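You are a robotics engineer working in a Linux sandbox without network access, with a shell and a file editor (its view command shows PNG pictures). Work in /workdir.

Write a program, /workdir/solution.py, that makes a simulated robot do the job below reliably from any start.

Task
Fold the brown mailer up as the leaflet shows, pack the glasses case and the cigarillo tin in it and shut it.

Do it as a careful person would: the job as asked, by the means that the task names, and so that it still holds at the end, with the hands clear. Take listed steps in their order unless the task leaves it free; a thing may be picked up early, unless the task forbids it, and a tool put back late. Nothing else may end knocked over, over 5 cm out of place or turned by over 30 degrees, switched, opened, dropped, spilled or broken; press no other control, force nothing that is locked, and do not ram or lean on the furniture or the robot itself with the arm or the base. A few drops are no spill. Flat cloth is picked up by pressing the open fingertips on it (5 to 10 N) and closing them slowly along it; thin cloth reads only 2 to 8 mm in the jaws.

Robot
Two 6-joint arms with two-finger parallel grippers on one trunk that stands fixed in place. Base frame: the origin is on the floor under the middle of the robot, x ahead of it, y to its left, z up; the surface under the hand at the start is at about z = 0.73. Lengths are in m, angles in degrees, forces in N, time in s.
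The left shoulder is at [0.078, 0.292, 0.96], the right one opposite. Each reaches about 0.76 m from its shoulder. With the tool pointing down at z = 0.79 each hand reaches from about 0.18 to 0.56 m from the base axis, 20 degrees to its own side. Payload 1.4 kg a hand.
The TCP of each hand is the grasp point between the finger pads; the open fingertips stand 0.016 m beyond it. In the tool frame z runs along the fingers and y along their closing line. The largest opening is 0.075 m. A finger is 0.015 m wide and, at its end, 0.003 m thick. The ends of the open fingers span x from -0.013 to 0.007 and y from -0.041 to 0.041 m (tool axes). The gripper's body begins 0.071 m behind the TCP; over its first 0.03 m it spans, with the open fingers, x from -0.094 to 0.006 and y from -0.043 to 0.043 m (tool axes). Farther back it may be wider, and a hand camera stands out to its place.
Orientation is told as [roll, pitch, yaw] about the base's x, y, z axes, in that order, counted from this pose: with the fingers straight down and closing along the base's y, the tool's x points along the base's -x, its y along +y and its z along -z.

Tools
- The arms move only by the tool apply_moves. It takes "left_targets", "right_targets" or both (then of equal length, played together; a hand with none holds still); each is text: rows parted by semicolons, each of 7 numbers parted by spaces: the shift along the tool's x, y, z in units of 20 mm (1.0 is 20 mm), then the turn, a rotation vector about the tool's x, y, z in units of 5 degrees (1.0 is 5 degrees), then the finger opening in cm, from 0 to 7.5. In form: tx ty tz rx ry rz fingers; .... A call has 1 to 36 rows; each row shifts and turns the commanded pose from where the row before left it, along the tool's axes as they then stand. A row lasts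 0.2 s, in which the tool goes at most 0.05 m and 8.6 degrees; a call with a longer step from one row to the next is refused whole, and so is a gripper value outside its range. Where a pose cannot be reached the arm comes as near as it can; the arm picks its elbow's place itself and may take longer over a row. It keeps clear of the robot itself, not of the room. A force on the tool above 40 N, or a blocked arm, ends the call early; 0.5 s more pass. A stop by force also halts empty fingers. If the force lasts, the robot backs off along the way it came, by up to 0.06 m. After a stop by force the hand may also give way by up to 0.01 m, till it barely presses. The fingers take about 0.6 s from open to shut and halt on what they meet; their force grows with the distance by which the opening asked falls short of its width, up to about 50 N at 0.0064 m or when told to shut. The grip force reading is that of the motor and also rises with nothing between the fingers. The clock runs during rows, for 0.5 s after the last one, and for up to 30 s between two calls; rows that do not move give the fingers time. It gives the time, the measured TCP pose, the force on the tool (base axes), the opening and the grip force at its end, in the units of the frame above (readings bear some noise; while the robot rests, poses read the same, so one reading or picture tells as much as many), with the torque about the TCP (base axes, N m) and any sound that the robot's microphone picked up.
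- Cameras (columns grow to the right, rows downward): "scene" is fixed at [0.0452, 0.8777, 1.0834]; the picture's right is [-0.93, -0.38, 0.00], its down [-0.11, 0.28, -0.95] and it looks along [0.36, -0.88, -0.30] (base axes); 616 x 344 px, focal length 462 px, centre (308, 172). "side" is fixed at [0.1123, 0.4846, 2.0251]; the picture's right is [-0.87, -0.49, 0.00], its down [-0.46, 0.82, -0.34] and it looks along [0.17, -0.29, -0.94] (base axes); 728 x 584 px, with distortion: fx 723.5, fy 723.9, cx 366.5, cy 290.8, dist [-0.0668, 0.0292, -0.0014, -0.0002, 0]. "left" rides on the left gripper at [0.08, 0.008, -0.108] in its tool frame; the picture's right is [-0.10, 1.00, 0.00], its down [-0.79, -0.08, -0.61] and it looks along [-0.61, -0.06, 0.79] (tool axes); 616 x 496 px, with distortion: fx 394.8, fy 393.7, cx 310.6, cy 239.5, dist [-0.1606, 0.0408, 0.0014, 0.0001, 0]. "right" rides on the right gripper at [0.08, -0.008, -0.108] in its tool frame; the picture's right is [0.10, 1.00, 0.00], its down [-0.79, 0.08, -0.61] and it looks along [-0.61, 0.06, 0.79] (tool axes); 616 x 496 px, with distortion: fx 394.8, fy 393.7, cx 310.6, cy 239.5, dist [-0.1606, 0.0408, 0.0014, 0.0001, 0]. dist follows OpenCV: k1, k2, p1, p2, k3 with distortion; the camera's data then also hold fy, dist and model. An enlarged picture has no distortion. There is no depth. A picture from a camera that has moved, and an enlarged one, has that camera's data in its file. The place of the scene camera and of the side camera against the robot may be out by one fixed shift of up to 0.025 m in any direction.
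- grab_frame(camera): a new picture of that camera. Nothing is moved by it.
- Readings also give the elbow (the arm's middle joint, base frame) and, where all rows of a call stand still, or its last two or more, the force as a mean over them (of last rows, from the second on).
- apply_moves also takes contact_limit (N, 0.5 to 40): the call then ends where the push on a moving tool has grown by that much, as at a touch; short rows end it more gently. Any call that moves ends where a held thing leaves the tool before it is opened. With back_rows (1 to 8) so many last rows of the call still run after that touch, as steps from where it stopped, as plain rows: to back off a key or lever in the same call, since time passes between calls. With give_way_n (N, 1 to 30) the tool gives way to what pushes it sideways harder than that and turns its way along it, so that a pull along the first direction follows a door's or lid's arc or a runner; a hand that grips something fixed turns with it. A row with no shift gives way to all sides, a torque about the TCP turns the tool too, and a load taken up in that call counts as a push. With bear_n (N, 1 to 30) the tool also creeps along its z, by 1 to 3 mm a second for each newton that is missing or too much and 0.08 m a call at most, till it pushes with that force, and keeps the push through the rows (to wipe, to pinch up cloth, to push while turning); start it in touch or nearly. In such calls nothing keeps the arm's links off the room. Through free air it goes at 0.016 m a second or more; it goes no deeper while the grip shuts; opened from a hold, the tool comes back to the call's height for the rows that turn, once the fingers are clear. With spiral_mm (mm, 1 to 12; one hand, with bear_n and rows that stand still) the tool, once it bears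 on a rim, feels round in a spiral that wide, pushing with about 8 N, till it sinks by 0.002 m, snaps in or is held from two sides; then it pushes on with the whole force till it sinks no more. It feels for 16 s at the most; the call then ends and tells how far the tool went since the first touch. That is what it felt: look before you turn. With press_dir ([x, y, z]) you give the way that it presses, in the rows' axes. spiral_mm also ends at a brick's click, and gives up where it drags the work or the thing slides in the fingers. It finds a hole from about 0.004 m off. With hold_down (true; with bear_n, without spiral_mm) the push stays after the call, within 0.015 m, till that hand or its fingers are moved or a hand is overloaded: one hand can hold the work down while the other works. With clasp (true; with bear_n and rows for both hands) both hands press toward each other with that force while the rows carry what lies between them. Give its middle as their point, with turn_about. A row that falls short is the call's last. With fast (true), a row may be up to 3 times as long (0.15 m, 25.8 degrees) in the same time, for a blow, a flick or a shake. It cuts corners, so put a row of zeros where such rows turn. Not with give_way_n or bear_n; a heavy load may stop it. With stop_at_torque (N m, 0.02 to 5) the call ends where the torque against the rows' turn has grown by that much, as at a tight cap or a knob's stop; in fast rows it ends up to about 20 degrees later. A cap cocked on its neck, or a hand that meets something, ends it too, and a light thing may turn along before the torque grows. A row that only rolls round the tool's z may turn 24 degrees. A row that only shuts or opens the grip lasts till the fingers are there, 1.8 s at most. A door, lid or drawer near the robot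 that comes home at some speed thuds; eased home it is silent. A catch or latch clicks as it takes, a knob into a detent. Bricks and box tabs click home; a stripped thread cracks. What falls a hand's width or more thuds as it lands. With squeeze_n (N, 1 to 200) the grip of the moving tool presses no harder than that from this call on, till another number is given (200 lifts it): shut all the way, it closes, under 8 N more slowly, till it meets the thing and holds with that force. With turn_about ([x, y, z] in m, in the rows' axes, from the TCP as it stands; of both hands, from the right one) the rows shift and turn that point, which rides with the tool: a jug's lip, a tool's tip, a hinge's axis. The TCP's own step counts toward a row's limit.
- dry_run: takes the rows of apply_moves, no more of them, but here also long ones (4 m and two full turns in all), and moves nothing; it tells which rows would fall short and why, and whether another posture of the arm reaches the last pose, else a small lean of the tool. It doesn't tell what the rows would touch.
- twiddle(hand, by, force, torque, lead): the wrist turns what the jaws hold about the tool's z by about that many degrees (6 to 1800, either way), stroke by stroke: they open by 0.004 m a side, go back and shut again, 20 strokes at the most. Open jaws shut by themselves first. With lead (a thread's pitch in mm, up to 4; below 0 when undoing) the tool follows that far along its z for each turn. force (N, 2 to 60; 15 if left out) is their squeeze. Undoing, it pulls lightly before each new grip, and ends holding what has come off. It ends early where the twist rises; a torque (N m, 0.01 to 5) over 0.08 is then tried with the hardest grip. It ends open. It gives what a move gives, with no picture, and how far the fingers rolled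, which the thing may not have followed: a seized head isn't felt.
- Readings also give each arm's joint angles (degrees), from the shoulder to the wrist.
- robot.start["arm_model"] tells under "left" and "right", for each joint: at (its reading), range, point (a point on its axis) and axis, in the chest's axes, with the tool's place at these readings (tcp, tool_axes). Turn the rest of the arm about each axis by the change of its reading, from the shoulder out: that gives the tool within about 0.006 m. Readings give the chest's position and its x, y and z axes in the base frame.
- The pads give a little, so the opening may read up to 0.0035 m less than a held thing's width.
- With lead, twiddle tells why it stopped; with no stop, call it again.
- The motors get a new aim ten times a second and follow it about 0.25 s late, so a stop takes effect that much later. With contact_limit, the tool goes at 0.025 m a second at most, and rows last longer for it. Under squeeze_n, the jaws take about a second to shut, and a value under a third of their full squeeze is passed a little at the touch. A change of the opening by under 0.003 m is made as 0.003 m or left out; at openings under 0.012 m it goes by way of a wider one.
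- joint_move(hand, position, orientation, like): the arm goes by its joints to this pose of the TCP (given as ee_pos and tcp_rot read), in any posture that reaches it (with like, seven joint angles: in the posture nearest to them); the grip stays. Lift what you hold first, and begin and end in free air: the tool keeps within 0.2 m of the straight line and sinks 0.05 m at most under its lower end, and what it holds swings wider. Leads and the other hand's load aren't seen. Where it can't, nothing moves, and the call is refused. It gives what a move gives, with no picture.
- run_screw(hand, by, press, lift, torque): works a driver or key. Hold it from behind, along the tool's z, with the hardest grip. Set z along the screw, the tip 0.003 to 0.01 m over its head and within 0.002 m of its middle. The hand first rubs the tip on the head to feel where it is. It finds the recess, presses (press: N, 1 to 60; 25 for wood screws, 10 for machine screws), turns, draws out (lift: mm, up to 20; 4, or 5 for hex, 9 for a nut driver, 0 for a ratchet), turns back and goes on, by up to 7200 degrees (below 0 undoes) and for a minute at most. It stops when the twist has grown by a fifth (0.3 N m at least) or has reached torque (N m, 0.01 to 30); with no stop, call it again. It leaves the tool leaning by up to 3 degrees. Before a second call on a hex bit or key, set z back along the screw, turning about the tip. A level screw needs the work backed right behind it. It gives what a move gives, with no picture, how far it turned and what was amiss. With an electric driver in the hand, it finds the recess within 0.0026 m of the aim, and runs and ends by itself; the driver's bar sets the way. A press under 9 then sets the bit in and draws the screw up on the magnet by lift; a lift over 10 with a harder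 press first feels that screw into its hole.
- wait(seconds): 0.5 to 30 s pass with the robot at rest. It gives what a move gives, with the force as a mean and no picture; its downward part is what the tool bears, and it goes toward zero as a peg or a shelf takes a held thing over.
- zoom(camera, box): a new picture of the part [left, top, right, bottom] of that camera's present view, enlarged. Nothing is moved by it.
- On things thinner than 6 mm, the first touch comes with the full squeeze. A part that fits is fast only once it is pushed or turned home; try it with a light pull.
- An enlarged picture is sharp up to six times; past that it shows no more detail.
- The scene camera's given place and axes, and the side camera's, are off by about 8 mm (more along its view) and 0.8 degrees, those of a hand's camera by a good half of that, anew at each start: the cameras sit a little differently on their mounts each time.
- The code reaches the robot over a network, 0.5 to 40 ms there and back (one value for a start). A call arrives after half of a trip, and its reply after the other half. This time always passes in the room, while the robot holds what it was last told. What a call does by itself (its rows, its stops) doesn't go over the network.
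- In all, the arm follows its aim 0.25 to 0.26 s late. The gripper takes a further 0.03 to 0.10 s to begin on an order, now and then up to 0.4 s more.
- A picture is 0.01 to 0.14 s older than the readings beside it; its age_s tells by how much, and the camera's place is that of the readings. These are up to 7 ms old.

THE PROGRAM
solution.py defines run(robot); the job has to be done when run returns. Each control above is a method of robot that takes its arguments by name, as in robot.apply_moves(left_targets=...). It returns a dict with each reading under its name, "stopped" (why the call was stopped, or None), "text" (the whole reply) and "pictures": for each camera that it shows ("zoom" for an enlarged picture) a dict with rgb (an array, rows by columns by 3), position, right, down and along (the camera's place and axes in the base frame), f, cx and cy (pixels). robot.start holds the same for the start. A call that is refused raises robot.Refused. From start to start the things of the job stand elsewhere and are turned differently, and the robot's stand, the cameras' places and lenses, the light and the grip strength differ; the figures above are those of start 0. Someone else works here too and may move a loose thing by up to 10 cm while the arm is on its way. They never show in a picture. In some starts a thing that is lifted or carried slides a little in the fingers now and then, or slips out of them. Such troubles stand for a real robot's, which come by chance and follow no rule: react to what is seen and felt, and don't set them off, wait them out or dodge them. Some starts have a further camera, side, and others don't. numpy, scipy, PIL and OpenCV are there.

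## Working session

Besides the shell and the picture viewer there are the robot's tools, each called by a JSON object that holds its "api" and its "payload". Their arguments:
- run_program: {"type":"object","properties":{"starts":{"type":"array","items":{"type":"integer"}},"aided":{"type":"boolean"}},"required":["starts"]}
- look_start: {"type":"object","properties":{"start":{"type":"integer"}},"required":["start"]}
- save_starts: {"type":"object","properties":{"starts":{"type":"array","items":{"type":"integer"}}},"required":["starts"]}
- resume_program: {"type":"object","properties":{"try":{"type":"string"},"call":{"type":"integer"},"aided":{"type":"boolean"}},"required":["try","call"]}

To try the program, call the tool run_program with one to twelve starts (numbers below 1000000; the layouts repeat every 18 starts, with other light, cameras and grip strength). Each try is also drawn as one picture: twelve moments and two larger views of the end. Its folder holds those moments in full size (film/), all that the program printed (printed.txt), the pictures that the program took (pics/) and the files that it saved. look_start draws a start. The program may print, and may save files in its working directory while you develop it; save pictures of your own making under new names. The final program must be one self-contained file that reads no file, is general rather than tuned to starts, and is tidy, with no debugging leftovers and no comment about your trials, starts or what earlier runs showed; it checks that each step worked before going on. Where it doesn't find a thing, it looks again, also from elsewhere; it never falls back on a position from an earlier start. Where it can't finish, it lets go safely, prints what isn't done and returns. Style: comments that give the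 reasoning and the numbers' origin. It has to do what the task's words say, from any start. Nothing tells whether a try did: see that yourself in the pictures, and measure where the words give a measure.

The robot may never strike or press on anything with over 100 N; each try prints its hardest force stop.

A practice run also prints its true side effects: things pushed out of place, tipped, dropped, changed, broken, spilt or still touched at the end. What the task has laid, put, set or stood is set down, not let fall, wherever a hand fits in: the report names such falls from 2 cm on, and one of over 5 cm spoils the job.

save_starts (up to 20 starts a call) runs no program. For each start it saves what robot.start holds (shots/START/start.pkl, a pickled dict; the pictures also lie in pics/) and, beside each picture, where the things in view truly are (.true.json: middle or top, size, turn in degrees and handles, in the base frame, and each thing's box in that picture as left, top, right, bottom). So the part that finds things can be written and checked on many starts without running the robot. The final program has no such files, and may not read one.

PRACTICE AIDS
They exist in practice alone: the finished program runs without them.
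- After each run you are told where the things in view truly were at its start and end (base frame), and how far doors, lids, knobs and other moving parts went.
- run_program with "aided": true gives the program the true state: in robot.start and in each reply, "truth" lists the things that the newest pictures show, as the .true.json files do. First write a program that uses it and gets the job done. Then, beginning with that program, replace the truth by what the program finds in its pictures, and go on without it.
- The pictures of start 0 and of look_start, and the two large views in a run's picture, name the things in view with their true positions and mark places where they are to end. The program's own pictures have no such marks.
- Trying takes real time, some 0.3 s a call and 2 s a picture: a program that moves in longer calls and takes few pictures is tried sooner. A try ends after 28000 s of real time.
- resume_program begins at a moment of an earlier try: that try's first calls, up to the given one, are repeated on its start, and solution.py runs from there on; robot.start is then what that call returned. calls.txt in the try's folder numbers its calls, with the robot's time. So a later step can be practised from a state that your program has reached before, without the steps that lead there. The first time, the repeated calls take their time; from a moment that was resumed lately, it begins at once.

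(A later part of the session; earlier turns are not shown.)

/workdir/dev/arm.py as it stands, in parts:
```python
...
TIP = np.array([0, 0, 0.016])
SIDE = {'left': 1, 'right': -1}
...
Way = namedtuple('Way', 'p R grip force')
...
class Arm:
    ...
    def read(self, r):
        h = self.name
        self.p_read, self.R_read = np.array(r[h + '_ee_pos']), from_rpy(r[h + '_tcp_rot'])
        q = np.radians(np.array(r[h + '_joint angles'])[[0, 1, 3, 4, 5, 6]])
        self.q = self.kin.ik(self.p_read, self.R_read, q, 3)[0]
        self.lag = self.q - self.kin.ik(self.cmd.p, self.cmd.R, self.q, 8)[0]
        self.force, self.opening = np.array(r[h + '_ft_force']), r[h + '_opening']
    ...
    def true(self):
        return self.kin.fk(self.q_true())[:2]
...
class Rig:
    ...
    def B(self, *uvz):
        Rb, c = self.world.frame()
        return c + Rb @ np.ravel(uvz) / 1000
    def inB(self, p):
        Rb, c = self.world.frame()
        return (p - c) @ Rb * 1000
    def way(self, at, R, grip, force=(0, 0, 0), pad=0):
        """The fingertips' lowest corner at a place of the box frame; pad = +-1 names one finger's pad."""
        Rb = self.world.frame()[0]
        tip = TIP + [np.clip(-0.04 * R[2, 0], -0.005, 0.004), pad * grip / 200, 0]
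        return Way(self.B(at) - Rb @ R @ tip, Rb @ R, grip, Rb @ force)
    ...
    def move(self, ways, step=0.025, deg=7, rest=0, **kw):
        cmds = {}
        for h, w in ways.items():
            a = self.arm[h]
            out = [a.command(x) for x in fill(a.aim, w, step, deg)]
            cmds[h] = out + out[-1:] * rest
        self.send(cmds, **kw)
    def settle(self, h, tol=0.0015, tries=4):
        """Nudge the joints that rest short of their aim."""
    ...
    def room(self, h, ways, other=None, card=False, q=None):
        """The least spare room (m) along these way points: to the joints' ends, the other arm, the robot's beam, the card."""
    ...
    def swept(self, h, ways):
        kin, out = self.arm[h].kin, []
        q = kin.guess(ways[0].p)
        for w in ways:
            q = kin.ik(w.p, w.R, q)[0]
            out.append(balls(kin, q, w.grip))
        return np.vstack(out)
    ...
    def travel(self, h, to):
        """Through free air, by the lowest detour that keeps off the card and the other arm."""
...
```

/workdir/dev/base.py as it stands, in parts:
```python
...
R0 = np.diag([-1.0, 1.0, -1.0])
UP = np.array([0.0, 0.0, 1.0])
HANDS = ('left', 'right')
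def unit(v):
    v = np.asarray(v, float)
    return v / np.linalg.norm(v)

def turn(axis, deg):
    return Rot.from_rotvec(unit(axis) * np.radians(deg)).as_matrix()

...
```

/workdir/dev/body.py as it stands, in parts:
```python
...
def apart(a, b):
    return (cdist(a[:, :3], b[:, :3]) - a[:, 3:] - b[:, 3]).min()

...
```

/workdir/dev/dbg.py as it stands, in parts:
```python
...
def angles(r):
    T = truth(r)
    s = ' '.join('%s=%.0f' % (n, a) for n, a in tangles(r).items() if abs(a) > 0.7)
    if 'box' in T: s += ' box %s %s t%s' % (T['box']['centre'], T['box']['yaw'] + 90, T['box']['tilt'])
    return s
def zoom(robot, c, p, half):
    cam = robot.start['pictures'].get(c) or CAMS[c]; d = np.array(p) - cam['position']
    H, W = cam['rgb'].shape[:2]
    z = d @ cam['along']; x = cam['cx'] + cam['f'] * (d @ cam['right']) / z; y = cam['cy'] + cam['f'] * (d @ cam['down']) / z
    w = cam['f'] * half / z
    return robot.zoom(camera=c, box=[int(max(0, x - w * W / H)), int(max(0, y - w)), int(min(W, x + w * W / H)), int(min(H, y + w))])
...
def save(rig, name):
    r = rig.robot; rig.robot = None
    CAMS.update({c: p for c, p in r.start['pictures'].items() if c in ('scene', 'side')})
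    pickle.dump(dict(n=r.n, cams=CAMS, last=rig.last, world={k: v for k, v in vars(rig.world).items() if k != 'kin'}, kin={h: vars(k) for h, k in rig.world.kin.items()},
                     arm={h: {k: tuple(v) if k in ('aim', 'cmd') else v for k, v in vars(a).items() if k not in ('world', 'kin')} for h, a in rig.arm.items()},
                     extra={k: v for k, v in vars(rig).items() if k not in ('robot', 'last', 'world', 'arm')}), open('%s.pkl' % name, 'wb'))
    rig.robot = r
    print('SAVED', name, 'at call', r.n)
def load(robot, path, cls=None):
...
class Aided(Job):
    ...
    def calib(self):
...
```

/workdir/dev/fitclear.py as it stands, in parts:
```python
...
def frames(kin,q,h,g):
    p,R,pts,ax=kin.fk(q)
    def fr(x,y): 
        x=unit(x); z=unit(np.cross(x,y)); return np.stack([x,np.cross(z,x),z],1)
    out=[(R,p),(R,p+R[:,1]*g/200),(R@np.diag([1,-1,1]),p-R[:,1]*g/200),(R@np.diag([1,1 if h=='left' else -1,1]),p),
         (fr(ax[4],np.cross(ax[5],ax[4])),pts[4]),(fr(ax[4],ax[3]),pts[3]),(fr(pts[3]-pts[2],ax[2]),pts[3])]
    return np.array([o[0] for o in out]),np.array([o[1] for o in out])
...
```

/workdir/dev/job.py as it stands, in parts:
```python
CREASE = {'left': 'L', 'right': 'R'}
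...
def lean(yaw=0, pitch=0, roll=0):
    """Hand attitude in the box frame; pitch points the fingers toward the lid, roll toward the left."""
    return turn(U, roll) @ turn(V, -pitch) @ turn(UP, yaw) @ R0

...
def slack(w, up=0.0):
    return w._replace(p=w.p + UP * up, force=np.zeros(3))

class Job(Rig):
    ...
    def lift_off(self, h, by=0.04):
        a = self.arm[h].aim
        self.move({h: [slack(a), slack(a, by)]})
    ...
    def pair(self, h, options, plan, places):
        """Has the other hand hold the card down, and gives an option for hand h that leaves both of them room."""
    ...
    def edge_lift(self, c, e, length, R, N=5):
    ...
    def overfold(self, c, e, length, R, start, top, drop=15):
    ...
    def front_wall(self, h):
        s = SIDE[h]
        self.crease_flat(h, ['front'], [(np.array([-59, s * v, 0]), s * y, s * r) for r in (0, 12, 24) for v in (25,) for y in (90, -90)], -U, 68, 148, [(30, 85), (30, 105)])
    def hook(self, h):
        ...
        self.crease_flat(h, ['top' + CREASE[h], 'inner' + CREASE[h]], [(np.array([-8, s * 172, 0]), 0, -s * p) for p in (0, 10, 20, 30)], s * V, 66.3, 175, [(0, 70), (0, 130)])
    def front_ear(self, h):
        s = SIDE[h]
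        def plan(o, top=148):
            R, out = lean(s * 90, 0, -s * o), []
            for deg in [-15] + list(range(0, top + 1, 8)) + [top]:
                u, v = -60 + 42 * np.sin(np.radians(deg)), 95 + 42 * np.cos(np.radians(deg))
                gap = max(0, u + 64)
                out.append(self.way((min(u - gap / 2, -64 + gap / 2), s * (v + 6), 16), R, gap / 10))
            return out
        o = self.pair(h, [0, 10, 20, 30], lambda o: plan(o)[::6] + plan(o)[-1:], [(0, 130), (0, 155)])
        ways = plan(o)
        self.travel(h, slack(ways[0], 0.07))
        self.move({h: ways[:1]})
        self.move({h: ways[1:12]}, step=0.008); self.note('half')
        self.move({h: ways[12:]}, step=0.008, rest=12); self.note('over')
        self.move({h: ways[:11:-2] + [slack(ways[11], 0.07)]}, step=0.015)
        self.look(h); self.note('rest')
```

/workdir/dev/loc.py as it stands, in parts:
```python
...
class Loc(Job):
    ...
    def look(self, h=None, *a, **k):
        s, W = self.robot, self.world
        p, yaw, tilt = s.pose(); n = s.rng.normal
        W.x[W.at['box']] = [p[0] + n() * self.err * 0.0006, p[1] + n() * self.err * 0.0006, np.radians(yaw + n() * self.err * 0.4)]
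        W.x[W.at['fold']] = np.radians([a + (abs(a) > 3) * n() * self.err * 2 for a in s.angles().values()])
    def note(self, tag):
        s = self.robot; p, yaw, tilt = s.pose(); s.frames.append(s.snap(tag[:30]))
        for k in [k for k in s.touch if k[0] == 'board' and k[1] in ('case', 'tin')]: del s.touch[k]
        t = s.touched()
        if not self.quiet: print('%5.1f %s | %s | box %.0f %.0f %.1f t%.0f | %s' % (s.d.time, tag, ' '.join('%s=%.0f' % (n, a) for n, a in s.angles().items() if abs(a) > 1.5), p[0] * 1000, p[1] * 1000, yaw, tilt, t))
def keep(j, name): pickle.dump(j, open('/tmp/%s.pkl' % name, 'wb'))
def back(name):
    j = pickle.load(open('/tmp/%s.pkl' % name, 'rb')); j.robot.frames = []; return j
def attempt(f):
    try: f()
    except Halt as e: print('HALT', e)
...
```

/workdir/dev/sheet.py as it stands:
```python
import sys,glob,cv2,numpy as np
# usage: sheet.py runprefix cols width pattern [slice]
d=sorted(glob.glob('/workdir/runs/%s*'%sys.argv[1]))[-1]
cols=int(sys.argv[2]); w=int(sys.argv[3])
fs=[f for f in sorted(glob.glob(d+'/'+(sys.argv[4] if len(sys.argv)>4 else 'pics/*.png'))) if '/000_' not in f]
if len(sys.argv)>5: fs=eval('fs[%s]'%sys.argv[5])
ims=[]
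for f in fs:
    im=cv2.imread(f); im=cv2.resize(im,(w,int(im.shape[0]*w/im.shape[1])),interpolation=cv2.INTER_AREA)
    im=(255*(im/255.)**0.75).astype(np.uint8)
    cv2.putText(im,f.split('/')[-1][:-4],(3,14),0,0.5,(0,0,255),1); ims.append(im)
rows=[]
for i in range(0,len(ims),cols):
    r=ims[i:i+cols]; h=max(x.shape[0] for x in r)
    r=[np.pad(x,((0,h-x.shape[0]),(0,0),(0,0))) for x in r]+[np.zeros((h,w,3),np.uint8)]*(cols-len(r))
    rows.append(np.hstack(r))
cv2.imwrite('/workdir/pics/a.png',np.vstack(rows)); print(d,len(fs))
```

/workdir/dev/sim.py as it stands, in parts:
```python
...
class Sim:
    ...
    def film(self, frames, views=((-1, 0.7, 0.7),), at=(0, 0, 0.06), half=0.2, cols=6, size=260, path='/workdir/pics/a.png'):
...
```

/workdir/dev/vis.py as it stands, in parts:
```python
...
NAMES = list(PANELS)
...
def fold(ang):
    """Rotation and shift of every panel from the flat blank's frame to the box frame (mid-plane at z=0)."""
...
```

View /workdir/pics/a.png

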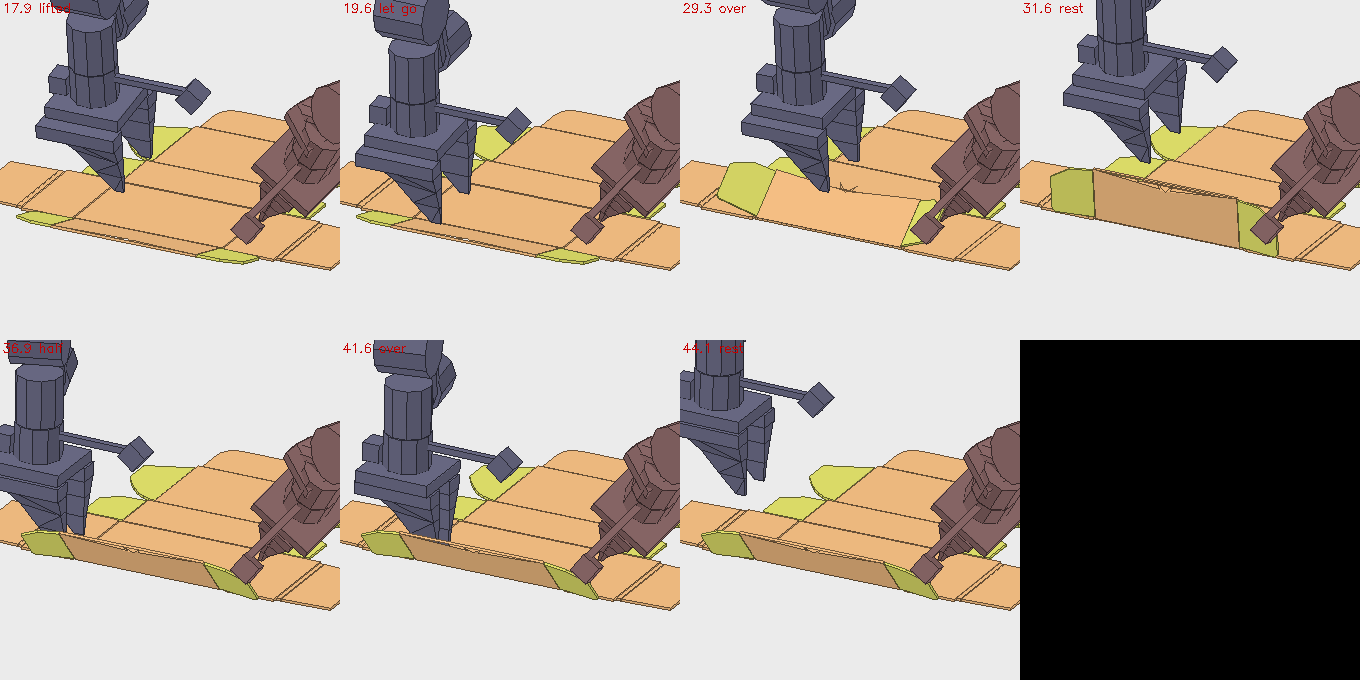

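```bash
cd /workdir; python3 - <<'E'
s=open('/workdir/dev/job.py').read()
s=s.replace("for deg in [-15] + list(range(0, top + 1, 8)) + [top]:","for deg in [-50] + list(range(0, top + 1, 8)) + [top]:")
open('/workdir/dev/job.py','w').write(s)
E
cat > /tmp/t.py <<'E'
exec(open('/workdir/dev/loc.py').read())
t=time.time()
j=back('front'); s=j.robot
def go():
    j.front_ear('left'); 
attempt(go); print(time.time()-t)
s.film(s.frames,views=((-1,0.5,.5),(0,0,1)),cols=4,half=0.15,size=300,at=(0,0.05,0.05))
E
python3 /tmp/t.py
cat > dev/e15.py <<'E'
def run(robot):
    j = Aided(robot); j.calib(); save(j, 'calib'); j.pics = True
    for name, f in (('front', j.front_wall), ('fear', j.front_ear), ('bear', j.back_ear), ('hook', j.hook)):
        try: f('left')
        except Halt as e:
            print('HALT', name, e)
            if isinstance(e, Stopped): return
            j.lift_off('left', 0.08)
        save(j, name)
E
cd dev; ./mk.sh base.py vis.py body.py est.py arm.py job.py dbg.py e15.py
```

```text
 37.5 half | front=110 fearL=31 outerL=-11 topL=8 fearR=-7 bearR=3 outerR=3 wingR=3 | box 351 139 -18.1 t3 | outerR/Rfm0:24.9 fearL/Lfm1:8.2 fearL/outerL:22.9 fearL/Lfm0:6.5
 42.2 over | front=103 fearL=57 outerL=-19 topL=14 fearR=-7 bearR=5 outerR=5 wingR=5 | box 353 138 -19.2 t5 | fearL/outerL:35.5 fearL/Lfm0:7.9 fearL/Lfm1:26.2 outerR/Rfm0:29.0 fearR/outerR:0.2
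 44.7 rest | front=84 fearL=38 fearR=-7 | box 354 137 -19.6 t0 | fearL/outerL:26.5 fearL/Lfm1:23.3 outerR/Rfm0:31.1 fearR/outerR:0.2
2.521627426147461
```

```bash
cd /workdir; python3 - <<'E'
s=open('/workdir/dev/job.py').read()
s=s[:s.index("    def front_ear(self, h):")]
s+='''    def on_panel(self, name, uv, along, edge, grip, force=(0, 0, 0), **folds):
        """The jaws astride a panel, folded as given: fingertips at uv of the blank, fingers along one way of it, their straight edge facing another."""
        Rs, ts = fold({**self.world.angles(), **folds})
        R, t = Rs[NAMES.index(name)], ts[NAMES.index(name)]
        z = unit(along); x = unit(edge - z * (z @ edge))
        return self.way(R @ [*uv, 0] + t * 1000, R @ np.column_stack([x, np.cross(z, x), z]), grip, force)
    def front_ear(self, h):
        s, name = SIDE[h], 'fear' + CREASE[h]
        at = lambda deg, grip=0, wall=86: self.on_panel(name, (-98, s * 130), U, -s * V, grip, **{'front': wall, name: deg})
        self.pair(h, [0], lambda o: [at(0, 4), at(50), at(100), at(152)], [(0, 130), (0, 155)])
        first = at(0, 4)
        self.travel(h, slack(first, 0.05))
        self.move({h: [first]}); self.note('astride')
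        self.move({h: [at(0)]}, rest=2, squeeze_n=20)
        self.move({h: [at(deg) for deg in range(8, 153, 8)]}, deg=8.3, rest=12); self.note('over')
        self.move({h: [at(deg) for deg in range(140, 89, -10)] + [at(90, 2)]}, rest=1)
        self.lift_off(h, 0.05)
        self.look(h); self.note('rest')
'''
s=s.replace("-U, 68, 148,","-U, 68, 158,")
open('/workdir/dev/job.py','w').write(s)
E
cat > /tmp/t.py <<'E'
exec(open('/workdir/dev/loc.py').read())
t=time.time()
j=Loc(Sim(2)); s=j.robot
def go():
    j.move({h:[Way(np.array([0.3,SIDE[h]*0.3+0.05,0.9]),R0,7.5,np.zeros(3))] for h in HANDS})
    j.front_wall('left'); keep(j,'front'); j.front_ear('left'); 
attempt(go); print(time.time()-t)
s.film(s.frames[3:],views=((-1,0.5,.5),),cols=5,half=0.17,size=300,at=(0,0.03,0.07))
E
python3 /tmp/t.py; cd dev; ./mk.sh base.py vis.py body.py est.py arm.py job.py dbg.py e15.py
```

```text
  2.6 pair 0.027 (array([-59,  25,   0]), 90, 0) hold [  25. -114.   16.] |  | box 346 140 -16.0 t0 | 
 17.9 lifted | front=15 | box 349 140 -17.3 t0 | outerR/Rfm0:35.9 front/Lfp0:5.7
 19.6 let go | front=15 | box 349 140 -17.3 t0 | outerR/Rfm0:24.9
 31.3 over | front=153 fearL=-54 fearR=-54 | box 350 140 -17.8 t0 | outerR/Rfm0:28.9 front/Lfp0:4.8 fearR/outerR:0.4 fearL/outerL:0.4
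 33.6 rest | front=91 fearL=-30 fearR=-30 | box 350 140 -17.8 t0 | front/Lfp0:2.8 outerR/Rfm0:23.9
 35.8 astride | front=92 fearL=-25 fearR=-30 | box 350 140 -17.8 t0 | outerR/Rfm0:24.6 fearL/Lfp0:0.1
 43.8 over | front=85 fearL=150 fearR=-30 | box 352 139 -19.8 t0 | fearL/Lfp0:32.0 outerR/Rfm0:33.1 fearL/Lfm0:38.9
 48.4 rest | front=91 fearL=88 fearR=-30 | box 352 138 -20.4 t0 | fearL/Lfp0:28.3 fearL/Lfm0:27.8 outerR/Rfm0:35.0
12.830033540725708
```

{"api": "run_program", "payload": {"starts": [2], "aided": true}}

```text
start 2: the program ran to its end; ended at 119 s after 79 calls; force stops 0; side effects: parcel right side is still touched; picture: runs/018_start2/film.png
truly, at the start (base frame, m): brown mailer middle [0.346, 0.14, 0.731], turned -106.0 degrees; glasses case middle [0.405, -0.208, 0.748], turned -117.0 degrees; brown mailer inside top [0.35, 0.138, 0.733], turned -106.0 degrees; cigarillo tin middle [0.483, -0.248, 0.747], turned -117.0 degrees; brown mailer left outer wall middle [0.383, 0.267, 0.731], turned to -0.0 degrees (shut 90.0, open 0.0); brown mailer front wall middle [0.257, 0.165, 0.731], turned to 0.0 degrees (shut 90.0, open 0.0); brown mailer left front ear middle [0.291, 0.281, 0.731], turned to -0.0 degrees (shut 90.0, open 0.0); brown mailer back wall middle [0.435, 0.114, 0.731], turned to -0.0 degrees (shut 90.0, open 0.0); brown mailer left wall top middle [0.393, 0.303, 0.731], turned to 0.0 degrees (shut 90.0, open 0.0); brown mailer left back ear middle [0.468, 0.231, 0.731], turned to 0.0 degrees (shut 90.0, open 0.0); brown mailer left inner wall middle [0.403, 0.338, 0.731], turned to 0.0 degrees (shut 90.0, open 0.0); brown mailer right outer wall middle [0.309, 0.012, 0.731], turned to -0.0 degrees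 (shut 90.0, open 0.0); brown mailer right front ear middle [0.224, 0.048, 0.731], turned to -0.0 degrees (shut 90.0, open 0.0); brown mailer right back ear middle [0.4, -0.002, 0.731], turned to 0.0 degrees (shut 90.0, open 0.0); brown mailer lid middle [0.523, 0.088, 0.731], turned to -0.0 degrees (shut 90.0, open 0.0); brown mailer left lid wing middle [0.554, 0.196, 0.731], turned to 0.0 degrees (shut 90.0, open 0.0)
truly, at the end (base frame, m): brown mailer middle [0.354, 0.141, 0.732], turned -108.0 degrees; glasses case middle [0.405, -0.208, 0.748], turned -117.0 degrees; brown mailer inside top [0.358, 0.14, 0.733], turned -108.0 degrees; cigarillo tin middle [0.483, -0.248, 0.747], turned -117.0 degrees; brown mailer right outer wall middle [0.312, 0.016, 0.731], turned to 0.0 degrees (shut 90.0, open 0.0); brown mailer right wall top middle [0.301, -0.02, 0.731], turned to 0.1 degrees (shut 90.0, open 0.0); brown mailer right back ear middle [0.403, -0.003, 0.732], turned to 1.4 degrees (shut 90.0, open 0.0); brown mailer left inner wall middle [0.406, 0.297, 0.772], turned to 4.2 degrees (shut 90.0, open 0.0); brown mailer right inner wall middle [0.289, -0.055, 0.732], turned to 0.0 degrees (shut 90.0, open 0.0); brown mailer left outer wall middle [0.396, 0.267, 0.732], turned to 0.2 degrees (shut 90.0, open 0.0); brown mailer left wall top middle [0.407, 0.299, 0.735], turned to 89.0 degrees (shut 90.0, open 0.0); brown mailer right front ear middle [0.229, 0.055, 0.732], turned to 1.4 degrees (shut 90.0, open 0.0); brown mailer left back ear middle [0.473, 0.207, 0.757], turned to 79.4 degrees (shut 90.0, open 0.0); brown mailer left front ear middle [0.306, 0.285, 0.732], turned to -0.0 degrees (shut 90.0, open 0.0); brown mailer back wall middle [0.443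, 0.112, 0.732], turned to -0.0 degrees (shut 90.0, open 0.0); brown mailer right lid wing middle [0.494, -0.024, 0.732], turned to 1.4 degrees (shut 90.0, open 0.0)
truly, parts that move: brown mailer left outer wall turns from 90 (shut) to 0 (open) degrees: -0 at the start, -0 to 0.2 on the way, 0.2 at the end; brown mailer front wall turns from 90 (shut) to 0 (open) degrees: 0 at the start, 0 to 0.3 on the way, 0.3 at the end; brown mailer left front ear turns from 90 (shut) to 0 (open) degrees: -0 at the start, -0.1 to -0 on the way, -0 at the end; brown mailer back wall turns from 90 (shut) to 0 (open) degrees: -0 at the start, -0 to -0 on the way, -0 at the end; brown mailer left wall top turns from 90 (shut) to 0 (open) degrees: 0 at the start, -0.3 to 156.4 on the way, 89 at the end; brown mailer left back ear turns from 90 (shut) to 0 (open) degrees: 0 at the start, -0.1 to 141.4 on the way, 79.4 at the end; brown mailer left inner wall turns from 90 (shut) to 0 (open) degrees: 0 at the start, -0.2 to 15.2 on the way, 4.2 at the end; brown mailer right outer wall turns from 90 (shut) to 0 (open) degrees: -0 at the start, -0 to -0 on the way, 0 at the end
| bearR=1 fearR=1 wingR=1 box [0.354, 0.141, 0.732] -18.0 t0 | [-69. 130.  38.] F[ 0. -1.  2.] [ 31. -99.  13.] F[-4. -4. 24.]
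 61.1 #35 over | bearR=1 fearR=1 box [0.354, 0.141, 0.732] -18.0 t0 | [-46.  62.  40.] F[ 1. -0. -1.] [ 31. -99.  13.] F[-3. -4. 23.]
  look left None 198 229 0.5 [ 0.7  1.1 -1.5  1.4  2.1  1.2 -0.   0.1  1.   1. ] [-0.   0.   0.   0.  -0.1  0.1]
 66.1 #39 rest | bearR=1 fearR=1 box [0.354, 0.141, 0.732] -18.0 t0 | [-22.  94.  91.] F[-0. -0. -2.] [ 31. -99.  13.] F[-3. -4. 23.]
SAVED fear at call 40
  look left None 54 67 1.1 [ 0.6  1.1 -1.5  1.4  2.1  1.2 -0.1  0.1  0.9  1. ] [-0.1 -0.1 -0.   0.  -0.1  0.1]
 78.2 #49 lifted | bearL=59 bearR=1 fearR=1 box [0.354, 0.141, 0.731] -18.0 t0 | [88. 86. 51.] F[2. 2. 1.] [ 31. -98.  13.] F[-3. -4. 23.]
  look left None 100 117 0.6 [ 0.7  1.  -1.5  1.4  2.1  1.2 -0.1  0.1  0.9  1. ] [ 0.  -0.   0.   0.1 -0.2  0. ]
 79.7 #52 let go | bearL=27 bearR=1 fearR=1 wingR=1 box [0.354, 0.141, 0.732] -18.0 t0 | [ 85. 122.  42.] F[-4.  1. -0.] [ 31. -99.  13.] F[-2. -4. 24.]
 89.1 #56 over | bearL=141 bearR=1 fearR=1 wingR=1 box [0.354, 0.141, 0.731] -18.0 t0 | [86. 26. 29.] F[-0.  1.  2.] [ 31. -99.  13.] F[-2. -4. 23.]
  look left None 145 160 0.7 [ 0.7  1.  -1.5  1.4  2.1  1.3 -0.1  0.1  0.9  1. ] [-0.  -0.  -0.1 -0.1  0.   0.2]
 91.4 #59 rest | bearR=1 bearL=79 fearR=1 wingR=1 box [0.354, 0.141, 0.732] -18.0 t0 | [91. 66. 82.] F[ 0. -1. -1.] [ 31. -98.  13.] F[-3. -4. 22.]
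SAVED bear at call 60
  look left None 56 75 1.6 [ 0.6  1.1 -1.5  1.5  2.1  1.3 -0.1  0.1  0.9  0.9] [ 0.  -0.   0.   0.1 -0.4  0. ]
103.2 #68 lifted | innerL=15 bearR=1 topL=39 fearR=1 bearL=79 wingR=1 box [0.354, 0.141, 0.731] -18.0 t0 | [-10. 176.  61.] F[4. 4. 1.] [ 31. -98.  13.] F[-4. -4. 23.]
  look left None 43 89 0.8 [ 0.6  1.1 -1.5  1.5  2.1  1.3 -0.1  0.1  0.9  0.9] [ 0.  -0.   0.   0.1 -0.4  0. ]
104.9 #71 let go | innerL=1 bearR=1 topL=15 fearR=1 bearL=79 wingR=1 box [0.354, 0.141, 0.732] -18.0 t0 | [-10. 212.  52.] F[-3. -0.  0.] [ 31. -98.  13.] F[-3. -4. 23.]
116.6 #75 over | innerL=15 bearR=1 topL=156 bearL=79 fearR=1 box [0.354, 0.141, 0.731] -18.0 t0 | [-11.  85.  13.] F[0. 2. 4.] [ 31. -98.  13.] F[-3. -4. 22.]
  look left None 170 206 1.3 [ 0.7  1.  -1.5  1.5  2.1  1.3 -0.1  0.1  0.8  0.9] [ 0.1 -0.   0.   0.  -0.2  0. ]
119.0 #78 rest | bearR=1 innerL=4 topL=89 fearR=1 bearL=79 wingR=1 box [0.354, 0.141, 0.732] -18.0 t0 | [ -7. 127.  94.] F[ 0. -1. -1.] [ 31. -98.  13.] F[-4. -4. 23.]
SAVED hook at call 79
```

```bash
cd /workdir; head -c 3000 runs/018_start2/printed.txt; ls runs/018_start2 runs/018_start2/pics; python3 dev/sheet.py 18 4 400 'pics/*zoom*.png'
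```

```text
  look left [0.9 5.3 0.2] 191 219 3.1 [ 0.3  0.7 -0.6  0.5  1.8  0.7  0.   0.1  1.   1. ] [ 0.   0.  -0.   0.   0.1  0. ]
  look left [1.1 5.9 0.5] 241 268 2.2 [ 0.6  1.  -1.1  0.8  2.   0.9 -0.   0.1  0.9  1. ] [ 0.1  0.1 -0.  -0.  -0.   0.1]
  look left None 157 189 2.5 [ 0.6  1.1 -1.5  1.4  2.1  1.  -0.   0.1  1.   1. ] [ 0.  -0.1  0.   0.2  0.2  0. ]
  look right [ 7.6 -4.1  5.4] 312 336 4.2 [-0.   1.1 -1.2  0.6 -0.2 -1.5  0.   0.1  1.   1. ] [-0.  0. -0.  0. -0. -0.]
  look right [ 1.7 -5.6 13.3] 196 226 2.0 [-0.1  1.  -1.2  0.8 -0.3 -1.6  0.1  0.1  1.1  1. ] [-0.1 -0.1 -0.   0.1 -0.  -0.1]
  look right [ 7.1 -4.3  5.1] 202 245 0.9 [-0.2  0.7 -0.9  0.5 -0.4 -1.8  0.1  0.1  1.1  1. ] [-0.  -0.  -0.  -0.  -0.1 -0.1]
SAVED calib at call 15
 27.7 #15 pair 0.026 (array([-59,  25,   0]), 90, 0) hold [  25. -114.   16.] |  box [0.346, 0.14, 0.731] -16.0 t0 | [-175.  329.  232.] F[-1. -2. -0.] [  94. -484.  234.] F[-3.  1. -1.]
  look left None 80 87 0.3 [ 0.7  1.1 -1.5  1.4  2.2  1.  -0.   0.1  1.   1. ] [-0.  -0.   0.   0.   0.1 -0. ]
 45.5 #25 lifted | bearR=1 fearR=1 wingR=1 box [0.354, 0.141, 0.732] -18.0 t0 | [-38.  31.  67.] F[-2. -0. -0.] [ 34. -98.  13.] F[-4. -4. 23.]
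  look left None 90 100 0.8 [ 0.7  1.1 -1.5  1.4  2.2  1.1 -0.   0.1  1.   1. ] [-0.  -0.  -0.  -0.  -0.   0.2]
 47.2 #28 let go | bearR=1 fearR=1 wingR=1 box [0.354, 0.141, 0.732] -18.0 t0 | [-110.   23.   49.] F[ 2. -0. -1.] [ 31. -99.  13.] F[-4. -4. 24.]
HALT front the front did not come up
SAVED front at call 30
 51.2 #32 astride | bearR=1 fearR=1 wingR=1 box [0.354, 0.141, 0.732] -18.0 t0 | [-69. 130.  38.] F[ 0. -1.  2.] [ 31. -99.  13.] F[-4. -4. 24.]
 61.1 #35 over | bearR=1 fearR=1 box [0.354, 0.141, 0.732] -18.0 t0 | [-46.  62.  40.] F[ 1. -0. -1.] [ 31. -99.  13.] F[-3. -4. 23.]
  look left None 198 229 0.5 [ 0.7  1.1 -1.5  1.4  2.1  1.2 -0.   0.1  1.   1. ] [-0.   0.   0.   0.  -0.1  0.1]
 66.1 #39 rest | bearR=1 fearR=1 box [0.354, 0.141, 0.732] -18.0 t0 | [-22.  94.  91.] F[-0. -0. -2.] [ 31. -99.  13.] F[-3. -4. 23.]
SAVED fear at call 40
  look left None 54 67 1.1 [ 0.6  1.1 -1.5  1.4  2.1  1.2 -0.1  0.1  0.9  1. ] [-0.1 -0.1 -0.   0.  -0.1  0.1]
 78.2 #49 lifted | bearL=59 bearR=1 fearR=1 box [0.354, 0.141, 0.731] -18.0 t0 | [88. 86. 51.] F[2. 2. 1.] [ 31. -98.  13.] F[-3. -4. 23.]
  look left None 100 117 0.6 [ 0.7  1.  -1.5  1.4  2.1  1.2 -0.1  0.1  0.9  1. ] [ 0.  -0.   0.   0.1 -0.2  0. ]
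 79.7 #52 let go | bearL=27 bearR=1 fearR=1 wingR=1 box [0.354, 0.141, 0.732] -18.0 t0 | [ 85. 122.  42.] F[-4.  1. -0.] [ 31. -99.  13.] F[-2. -4. 24.]
 89.1 #56 over | bearL=141 bearR=1 fearR=1 wingR=1 box [0.354, 0.141, 0.731] -18.0 t0 | [86. 26. 29.] F[-0.  1.  2.] [ 31. -99.  13.] F[-2. -4. 23.]
  look left None 145 160 0.7 [ 0.7  1.  -1.5  1.4  2.1  1.3 -0.1  0.1  0.9  1. ] [-0.  -0.  -0.1 -0.1  0.   0.2]
 91.4 #59 rest | bearR=1 bearL=79 fearR=1 wingR=1 box [0.354, 0.141, 0.732] -18.0 t0 | [91. 66. 82.] F[ 0. -1. -1.] [ 31. -98.  13.] F[-3. -4. 22.]
SAVED bear atruns/018_start2:
bear.pkl
calib.pkl
calls.txt
fear.pkl
film
film.png
front.pkl
hook.pkl
pics
printed.txt
solution.py

runs/018_start2/pics:
000_left.json
000_left.png
000_right.json
000_right.png
000_scene.json
000_scene.png
000_side.json
000_side.png
004_left.json
004_left.png
006_left.json
006_left.png
009_left.json
009_left.png
013_right.json
013_right.png
015_right.json
015_right.png
018_right.json
018_right.png
026_left.json
026_left.png
033_zoom.json
033_zoom.png
035_left.json
035_left.png
036_zoom.json
036_zoom.png
041_zoom.json
041_zoom.png
045_zoom.json
045_zoom.png
049_left.json
049_left.png
050_zoom.json
050_zoom.png
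053_left.json
053_left.png
062_zoom.json
062_zoom.png
064_left.json
064_left.png
065_zoom.json
065_zoom.png
070_zoom.json
070_zoom.png
072_left.json
072_left.png
073_zoom.json
073_zoom.png
077_left.json
077_left.png
084_zoom.json
084_zoom.png
086_left.json
086_left.png
087_zoom.json
087_zoom.png
092_zoom.json
092_zoom.png
094_left.json
094_left.png
095_zoom.json
095_zoom.png
Traceback (most recent call last):
  File "/workdir/dev/sheet.py", line 3, in <module>
    d=sorted(glob.glob('/workdir/runs/%s*'%sys.argv[1]))[-1]
      ~~~~~~~~~~~~~~~~~~~~~~~~~~~~~~~~~~~~~~~~~~~~~~~~~~^^^^
IndexError: list index out of range
```

View /workdir/pics/a.png

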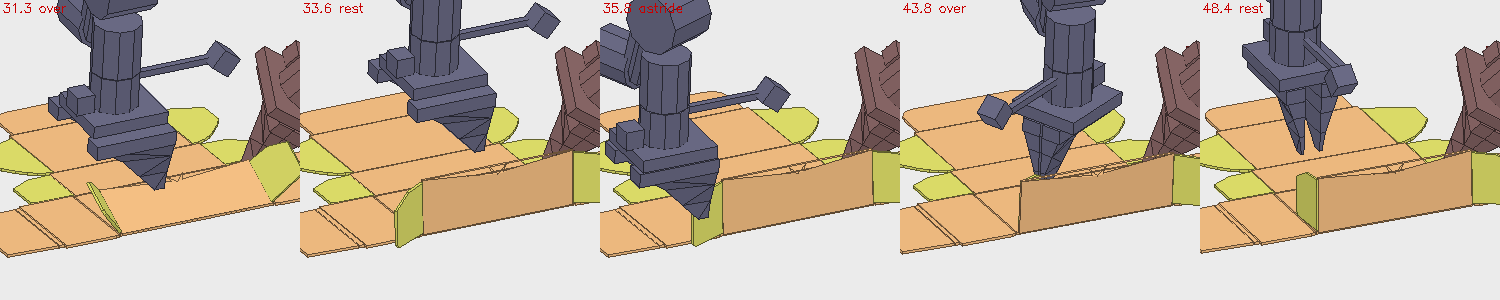

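```bash
cd /workdir; python3 dev/sheet.py 018 4 400 'pics/*zoom*.png'
```

```text
/workdir/runs/018_start2 13
```

View /workdir/pics/a.png

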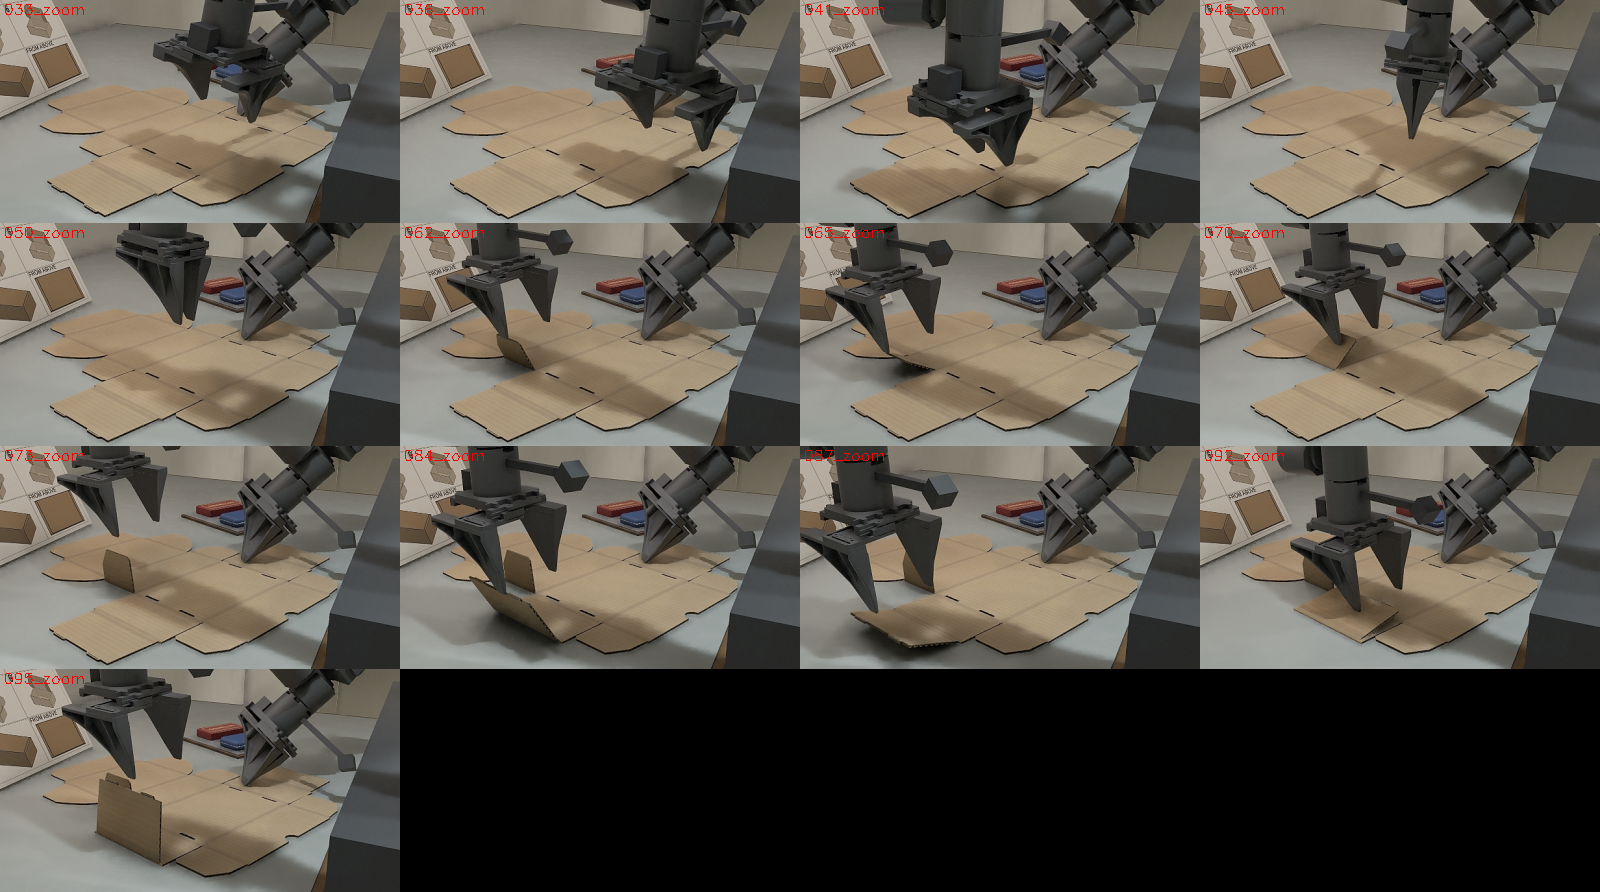

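```bash
cd /workdir; sed -n 1,30p runs/018_start2/calls.txt | cut -c1-150; cat > dev/e16.py <<'E'
def run(robot):
    j = load(robot, '/workdir/runs/018_start2/calib.pkl'); h = 'left'
    w = j.way((30, -105, 3), lean(60, 20, 35), 0, (0, 0, -16))
    j.travel('right', slack(w, 0.02)); j.note('above')
    j.move({'right': [slack(w)]}, step=0.01); j.note('touch')
    j.move({'right': [w]}, step=0.01); j.note('press')
    c, e = np.array([-59, 25, 0]), -U
    R = turn(np.cross(UP, e), 6) @ turn(UP, 90) @ R0
    near = j.edge_lift(c, e, 68, R)[0]
    j.travel(h, near[0]); j.move({h: near[1:]}, step=0.012); j.look(h)
    near, lift, off = j.edge_lift(c, e, 68, R)
    j.move({h: near[1:]}); j.settle(h); j.note('near'); save(j, 'near')
    for k, w in enumerate(lift[:5]):
        j.move({h: [w]}, step=0.004); j.note('lift %d' % k)
        a = j.arm[h]; p, Rt = a.true(); print('   pad', j.inB(p + Rt @ (TIP + [0, np.sign(R[:, 1] @ e) * 0.0375, 0])), np.degrees(a.lag))
        zoom(j.robot, 'scene', j.B(-120, 25, 10), 0.04)
E
cd dev; ./mk.sh base.py vis.py body.py est.py arm.py job.py dbg.py e16.py
```

```text
1 2.4 s apply_moves
2 5.1 s apply_moves
3 5.1 s grab_frame
4 8.0 s apply_moves
5 8.0 s grab_frame
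6 11.8 s apply_moves
7 11.8 s grab_frame
8 14.5 s apply_moves
9 17.4 s apply_moves
10 17.4 s grab_frame
11 20.3 s apply_moves
12 20.3 s grab_frame
13 24.4 s apply_moves
14 24.4 s grab_frame
15 27.7 s apply_moves
16 30.6 s apply_moves
17 33.0 s apply_moves
18 35.5 s apply_moves
19 36.4 s apply_moves
20 36.4 s grab_frame
21 37.2 s apply_moves
22 37.9 s apply_moves
23 38.6 s apply_moves
24 39.3 s apply_moves
25 45.5 s apply_moves
26 45.5 s zoom
27 47.2 s apply_moves
28 47.2 s grab_frame
29 47.2 s zoom
30 48.8 s apply_moves
```

{"api": "resume_program", "payload": {"try": "018_start2", "call": 15, "aided": true}}

```text
start 2: the program ran to its end; ended at 46 s after 21 calls; force stops 0; side effects: parcel front is still touched; parcel right side is still touched; picture: runs/019_start2/film.png
truly, at the start (base frame, m): brown mailer middle [0.346, 0.14, 0.731], turned -106.0 degrees; glasses case middle [0.405, -0.208, 0.748], turned -117.0 degrees; brown mailer inside top [0.35, 0.138, 0.733], turned -106.0 degrees; cigarillo tin middle [0.483, -0.248, 0.747], turned -117.0 degrees; brown mailer left outer wall middle [0.383, 0.267, 0.731], turned to -0.0 degrees (shut 90.0, open 0.0); brown mailer front wall middle [0.257, 0.165, 0.731], turned to 0.0 degrees (shut 90.0, open 0.0); brown mailer left front ear middle [0.291, 0.281, 0.731], turned to -0.0 degrees (shut 90.0, open 0.0); brown mailer back wall middle [0.435, 0.114, 0.731], turned to -0.0 degrees (shut 90.0, open 0.0); brown mailer left wall top middle [0.393, 0.303, 0.731], turned to 0.0 degrees (shut 90.0, open 0.0); brown mailer left back ear middle [0.468, 0.231, 0.731], turned to 0.0 degrees (shut 90.0, open 0.0); brown mailer left inner wall middle [0.403, 0.338, 0.731], turned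 to 0.0 degrees (shut 90.0, open 0.0); brown mailer right outer wall middle [0.309, 0.012, 0.731], turned to -0.0 degrees (shut 90.0, open 0.0); brown mailer right front ear middle [0.224, 0.048, 0.731], turned to -0.0 degrees (shut 90.0, open 0.0); brown mailer right back ear middle [0.4, -0.002, 0.731], turned to 0.0 degrees (shut 90.0, open 0.0); brown mailer lid middle [0.523, 0.088, 0.731], turned to -0.0 degrees (shut 90.0, open 0.0); brown mailer left lid wing middle [0.554, 0.196, 0.731], turned to 0.0 degrees (shut 90.0, open 0.0)
truly, at the end (base frame, m): brown mailer middle [0.35, 0.138, 0.741], turned -108.0 degrees; glasses case middle [0.405, -0.208, 0.748], turned -117.0 degrees; brown mailer inside top [0.354, 0.137, 0.742], turned -108.0 degrees; cigarillo tin middle [0.483, -0.248, 0.747], turned -117.0 degrees; brown mailer front wall middle [0.262, 0.166, 0.745], turned to 6.5 degrees (shut 90.0, open 0.0); brown mailer right outer wall middle [0.31, 0.013, 0.731], turned to 5.4 degrees (shut 90.0, open 0.0); brown mailer right wall top middle [0.299, -0.023, 0.732], turned to 0.1 degrees (shut 90.0, open 0.0); brown mailer right back ear middle [0.401, -0.005, 0.732], turned to 5.0 degrees (shut 90.0, open 0.0); brown mailer left front ear middle [0.3, 0.281, 0.756], turned to 0.0 degrees (shut 90.0, open 0.0); brown mailer right inner wall middle [0.287, -0.058, 0.732], turned to 0.0 degrees (shut 90.0, open 0.0); brown mailer right front ear middle [0.226, 0.051, 0.735], turned to 4.6 degrees (shut 90.0, open 0.0); brown mailer back wall middle [0.439, 0.11, 0.741], turned to 0.5 degrees (shut 90.0, open 0.0); brown mailer left outer wall middle [0.39, 0.264, 0.753], turned to -0.0 degrees (shut 90.0, open 0.0); brown mailer right lid wing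 middle [0.492, -0.025, 0.733], turned to 3.4 degrees (shut 90.0, open 0.0); brown mailer left wall top middle [0.402, 0.3, 0.757], turned to 0.0 degrees (shut 90.0, open 0.0); brown mailer lid middle [0.526, 0.082, 0.742], turned to 0.0 degrees (shut 90.0, open 0.0)
truly, parts that move: brown mailer left outer wall turns from 90 (shut) to 0 (open) degrees: -0 at the start, -0 to -0 on the way, -0 at the end; brown mailer front wall turns from 90 (shut) to 0 (open) degrees: 0 at the start, 0 to 6.5 on the way, 6.5 at the end; brown mailer left front ear turns from 90 (shut) to 0 (open) degrees: -0 at the start, -0 to -0 on the way, 0 at the end; brown mailer back wall turns from 90 (shut) to 0 (open) degrees: -0 at the start, -0 to 0.5 on the way, 0.5 at the end; brown mailer left wall top turns from 90 (shut) to 0 (open) degrees: 0 at the start, 0 to 0 on the way, 0 at the end; brown mailer left back ear turns from 90 (shut) to 0 (open) degrees: 0 at the start, 0 to 0 on the way, -0 at the end; brown mailer left inner wall turns from 90 (shut) to 0 (open) degrees: 0 at the start, 0 to 0 on the way, 0 at the end; brown mailer right outer wall turns from 90 (shut) to 0 (open) degrees: -0 at the start, -0 to 5.4 on the way, 5.4 at the end
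 30.6 #16 above |  box [0.346, 0.14, 0.731] -16.0 t0 | [-175.  329.  232.] F[-1. -2. -1.] [  26. -112.   20.] F[-2. -2.  1.]
 31.7 #17 touch |  box [0.346, 0.14, 0.732] -16.0 t0 | [-175.  329.  232.] F[-1. -2. -1.] [  32. -101.    8.] F[-0. -1.  1.]
 33.5 #18 press |  box [0.346, 0.14, 0.732] -16.0 t0 | [-175.  329.  232.] F[-2. -1. -1.] [ 33. -95.  12.] F[-1. -0. 19.]
  look left None 80 92 0.3 [ 0.7  1.1 -1.5  1.4  2.2  1.  -0.   0.1  1.   1. ] [-0.  -0.   0.   0.   0.1 -0. ]
 40.6 #26 near |  box [0.346, 0.14, 0.732] -16.0 t0 | [-98.  25.  12.] F[ 0.  0. -2.] [ 33. -95.  11.] F[-1. -0. 20.]
SAVED near at call 26
 41.8 #27 lift 0 |  box [0.346, 0.14, 0.732] -16.0 t0 | [-100.   24.    5.] F[ 1.  3. 13.] [ 34. -95.  11.] F[-1. -1. 20.]
   pad [-137.    23.4    1. ] [-0.1 -1.4 -0.4  1.1  0.1  0.3]
 42.7 #29 lift 1 |  box [0.348, 0.139, 0.731] -17.0 t0 | [-91.  26.   5.] F[-6.  3.  4.] [ 34. -96.  12.] F[-0.  1. 19.]
   pad [-128.    25.9    0.9] [ 0.  -0.4  2.2  6.8  0.  -1.4]
 43.4 #31 lift 2 |  box [0.348, 0.139, 0.732] -17.0 t0 | [-91.  26.   5.] F[-4.  2. -1.] [ 34. -96.  12.] F[-1.  0. 20.]
   pad [-128.5   25.9    0.9] [ 0.1  1.5  2.5  7.2  0.8 -1.5]
 44.6 #33 lift 3 | front=4 outerR=2 bearR=2 fearR=1 wingR=1 box [0.349, 0.139, 0.735] -17.0 t2 | [-89.  27.  13.] F[-4.  2. -2.] [ 34. -96.  12.] F[ 0.  0. 19.]
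   pad [-126.1   26.8    8.9] [ 0.1  2.2  2.7  5.3  0.9 -1.3]
 45.7 #35 lift 4 | front=6 outerR=5 bearR=5 fearR=5 wingR=3 box [0.35, 0.138, 0.741] -18.0 t5 | [-87.  27.  25.] F[-5.  1. -4.] [ 34. -96.  12.] F[-0.  1. 19.]
   pad [-124.2   27.    20.8] [ 0.1  1.8  2.5  4.9  0.7 -1.1]
```

```bash
cd /workdir
cat > /tmp/t.py <<'E'
exec(open('/workdir/dev/loc.py').read())
j=Loc(Sim(2)); h='left'
for v in (25,45):
  for yaw in (90,-90):
    c=np.array([-59,v,0]); e=-U; R=turn(np.cross(UP, e), 6) @ turn(UP, yaw) @ R0
    ways=j.overfold(c,e,68,R,20,158); lift=j.edge_lift(c,e,68,R)[1]
    s1=j.swept(h,[lift[0],lift[-1]]); s2=j.swept(h,ways[1::6]+ways[-1:])
    for pl in ((15,-40),(20,-60),(20,-75)):
        out=[]
        for L in [(-60, 10, 20), (-90, 5, 15), (0, 15, 20), (-60, 20, 35), (0, 30, 35), (-30, 35, 20),(-90,0,35),(-90,0,45),(-110,0,35)]:
            w=j.way((*pl,3),lean(-L[0],L[1],L[2]),0); b=j.swept('right',[w])
            out.append('%3.0f/%3.0f/%3.0f'%(j.room('right',[w],NOBODY)*1000,apart(s1,b)*1000,apart(s2,b)*1000))
        print(v,yaw,pl,' '.join(out))
E
python3 /tmp/t.py
```

```text
25 90 (15, -40)  76/  9/-42  94/ -9/-30  47/-15/-22  52/ -2/-34  22/ -2/-27  20/-32/-36 124/ 20/-33 101/ 38/-28 109/ 19/-30
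25 90 (20, -60)  75/ 26/-44 108/  7/-43  46/ -3/-10  52/  9/-26  22/ 15/ -8  19/-29/-48 120/ 40/-24  99/ 50/-23 108/ 33/-19
25 90 (20, -75)  71/ 32/-32 113/ 18/-46  42/  8/ -2  47/ 16/-19  18/ 27/  6  15/-30/-52 112/ 51/-28  92/ 52/-11 104/ 33/-14
25 -90 (15, -40)  76/-37/-54  94/-64/-51  47/-23/-51  52/-38/-55  22/-19/-24  20/-53/-57 124/-19/-50 101/-11/-28 109/-29/-41
25 -90 (20, -60)  75/-35/-60 108/-46/-49  46/ -5/-39  52/-28/-38  22/  2/ -2  19/-61/-65 120/-11/-35  99/-11/-20 108/-28/-31
25 -90 (20, -75)  71/-29/-53 113/-39/-56  42/  4/-24  47/-16/-24  18/ 16/ 13  15/-51/-63 112/-13/-26  92/ -0/-14 104/-19/-21
45 90 (15, -40)  76/ 22/-45  94/  4/-46  47/ -4/-16  52/  3/-29  22/ 10/ -9  20/-34/-45 124/ 38/-26 101/ 47/-24 109/ 27/-22
45 90 (20, -60)  75/ 34/-28 108/ 19/-44  46/ 12/ -0  52/ 18/-15  22/ 29/ 11  19/-29/-49 120/ 51/-26  99/ 53/ -7 108/ 34/-12
45 90 (20, -75)  71/ 40/-16 113/ 24/-32  42/ 25/  7  47/ 26/ -4  18/ 42/ 26  15/-24/-44 112/ 52/-16  92/ 58/  7 104/ 38/ -6
45 -90 (15, -40)  76/-41/-52  94/-41/-54  47/ -6/-34  52/-25/-35  22/  2/ -1  20/-61/-58 124/-11/-30 101/-11/-19 109/-29/-27
45 -90 (20, -60)  75/-25/-50 108/-42/-55  46/  8/-17  52/ -8/-17  22/ 24/ 20  19/-50/-58 120/-11/-23  99/  4/ -9 108/-14/-21
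45 -90 (20, -75)  71/-15/-40 113/-38/-46  42/ 17/ -2  47/ -1/-10  18/ 39/ 34  15/-40/-44 112/ -2/-12  92/ 16/  3 104/  1/-14
```

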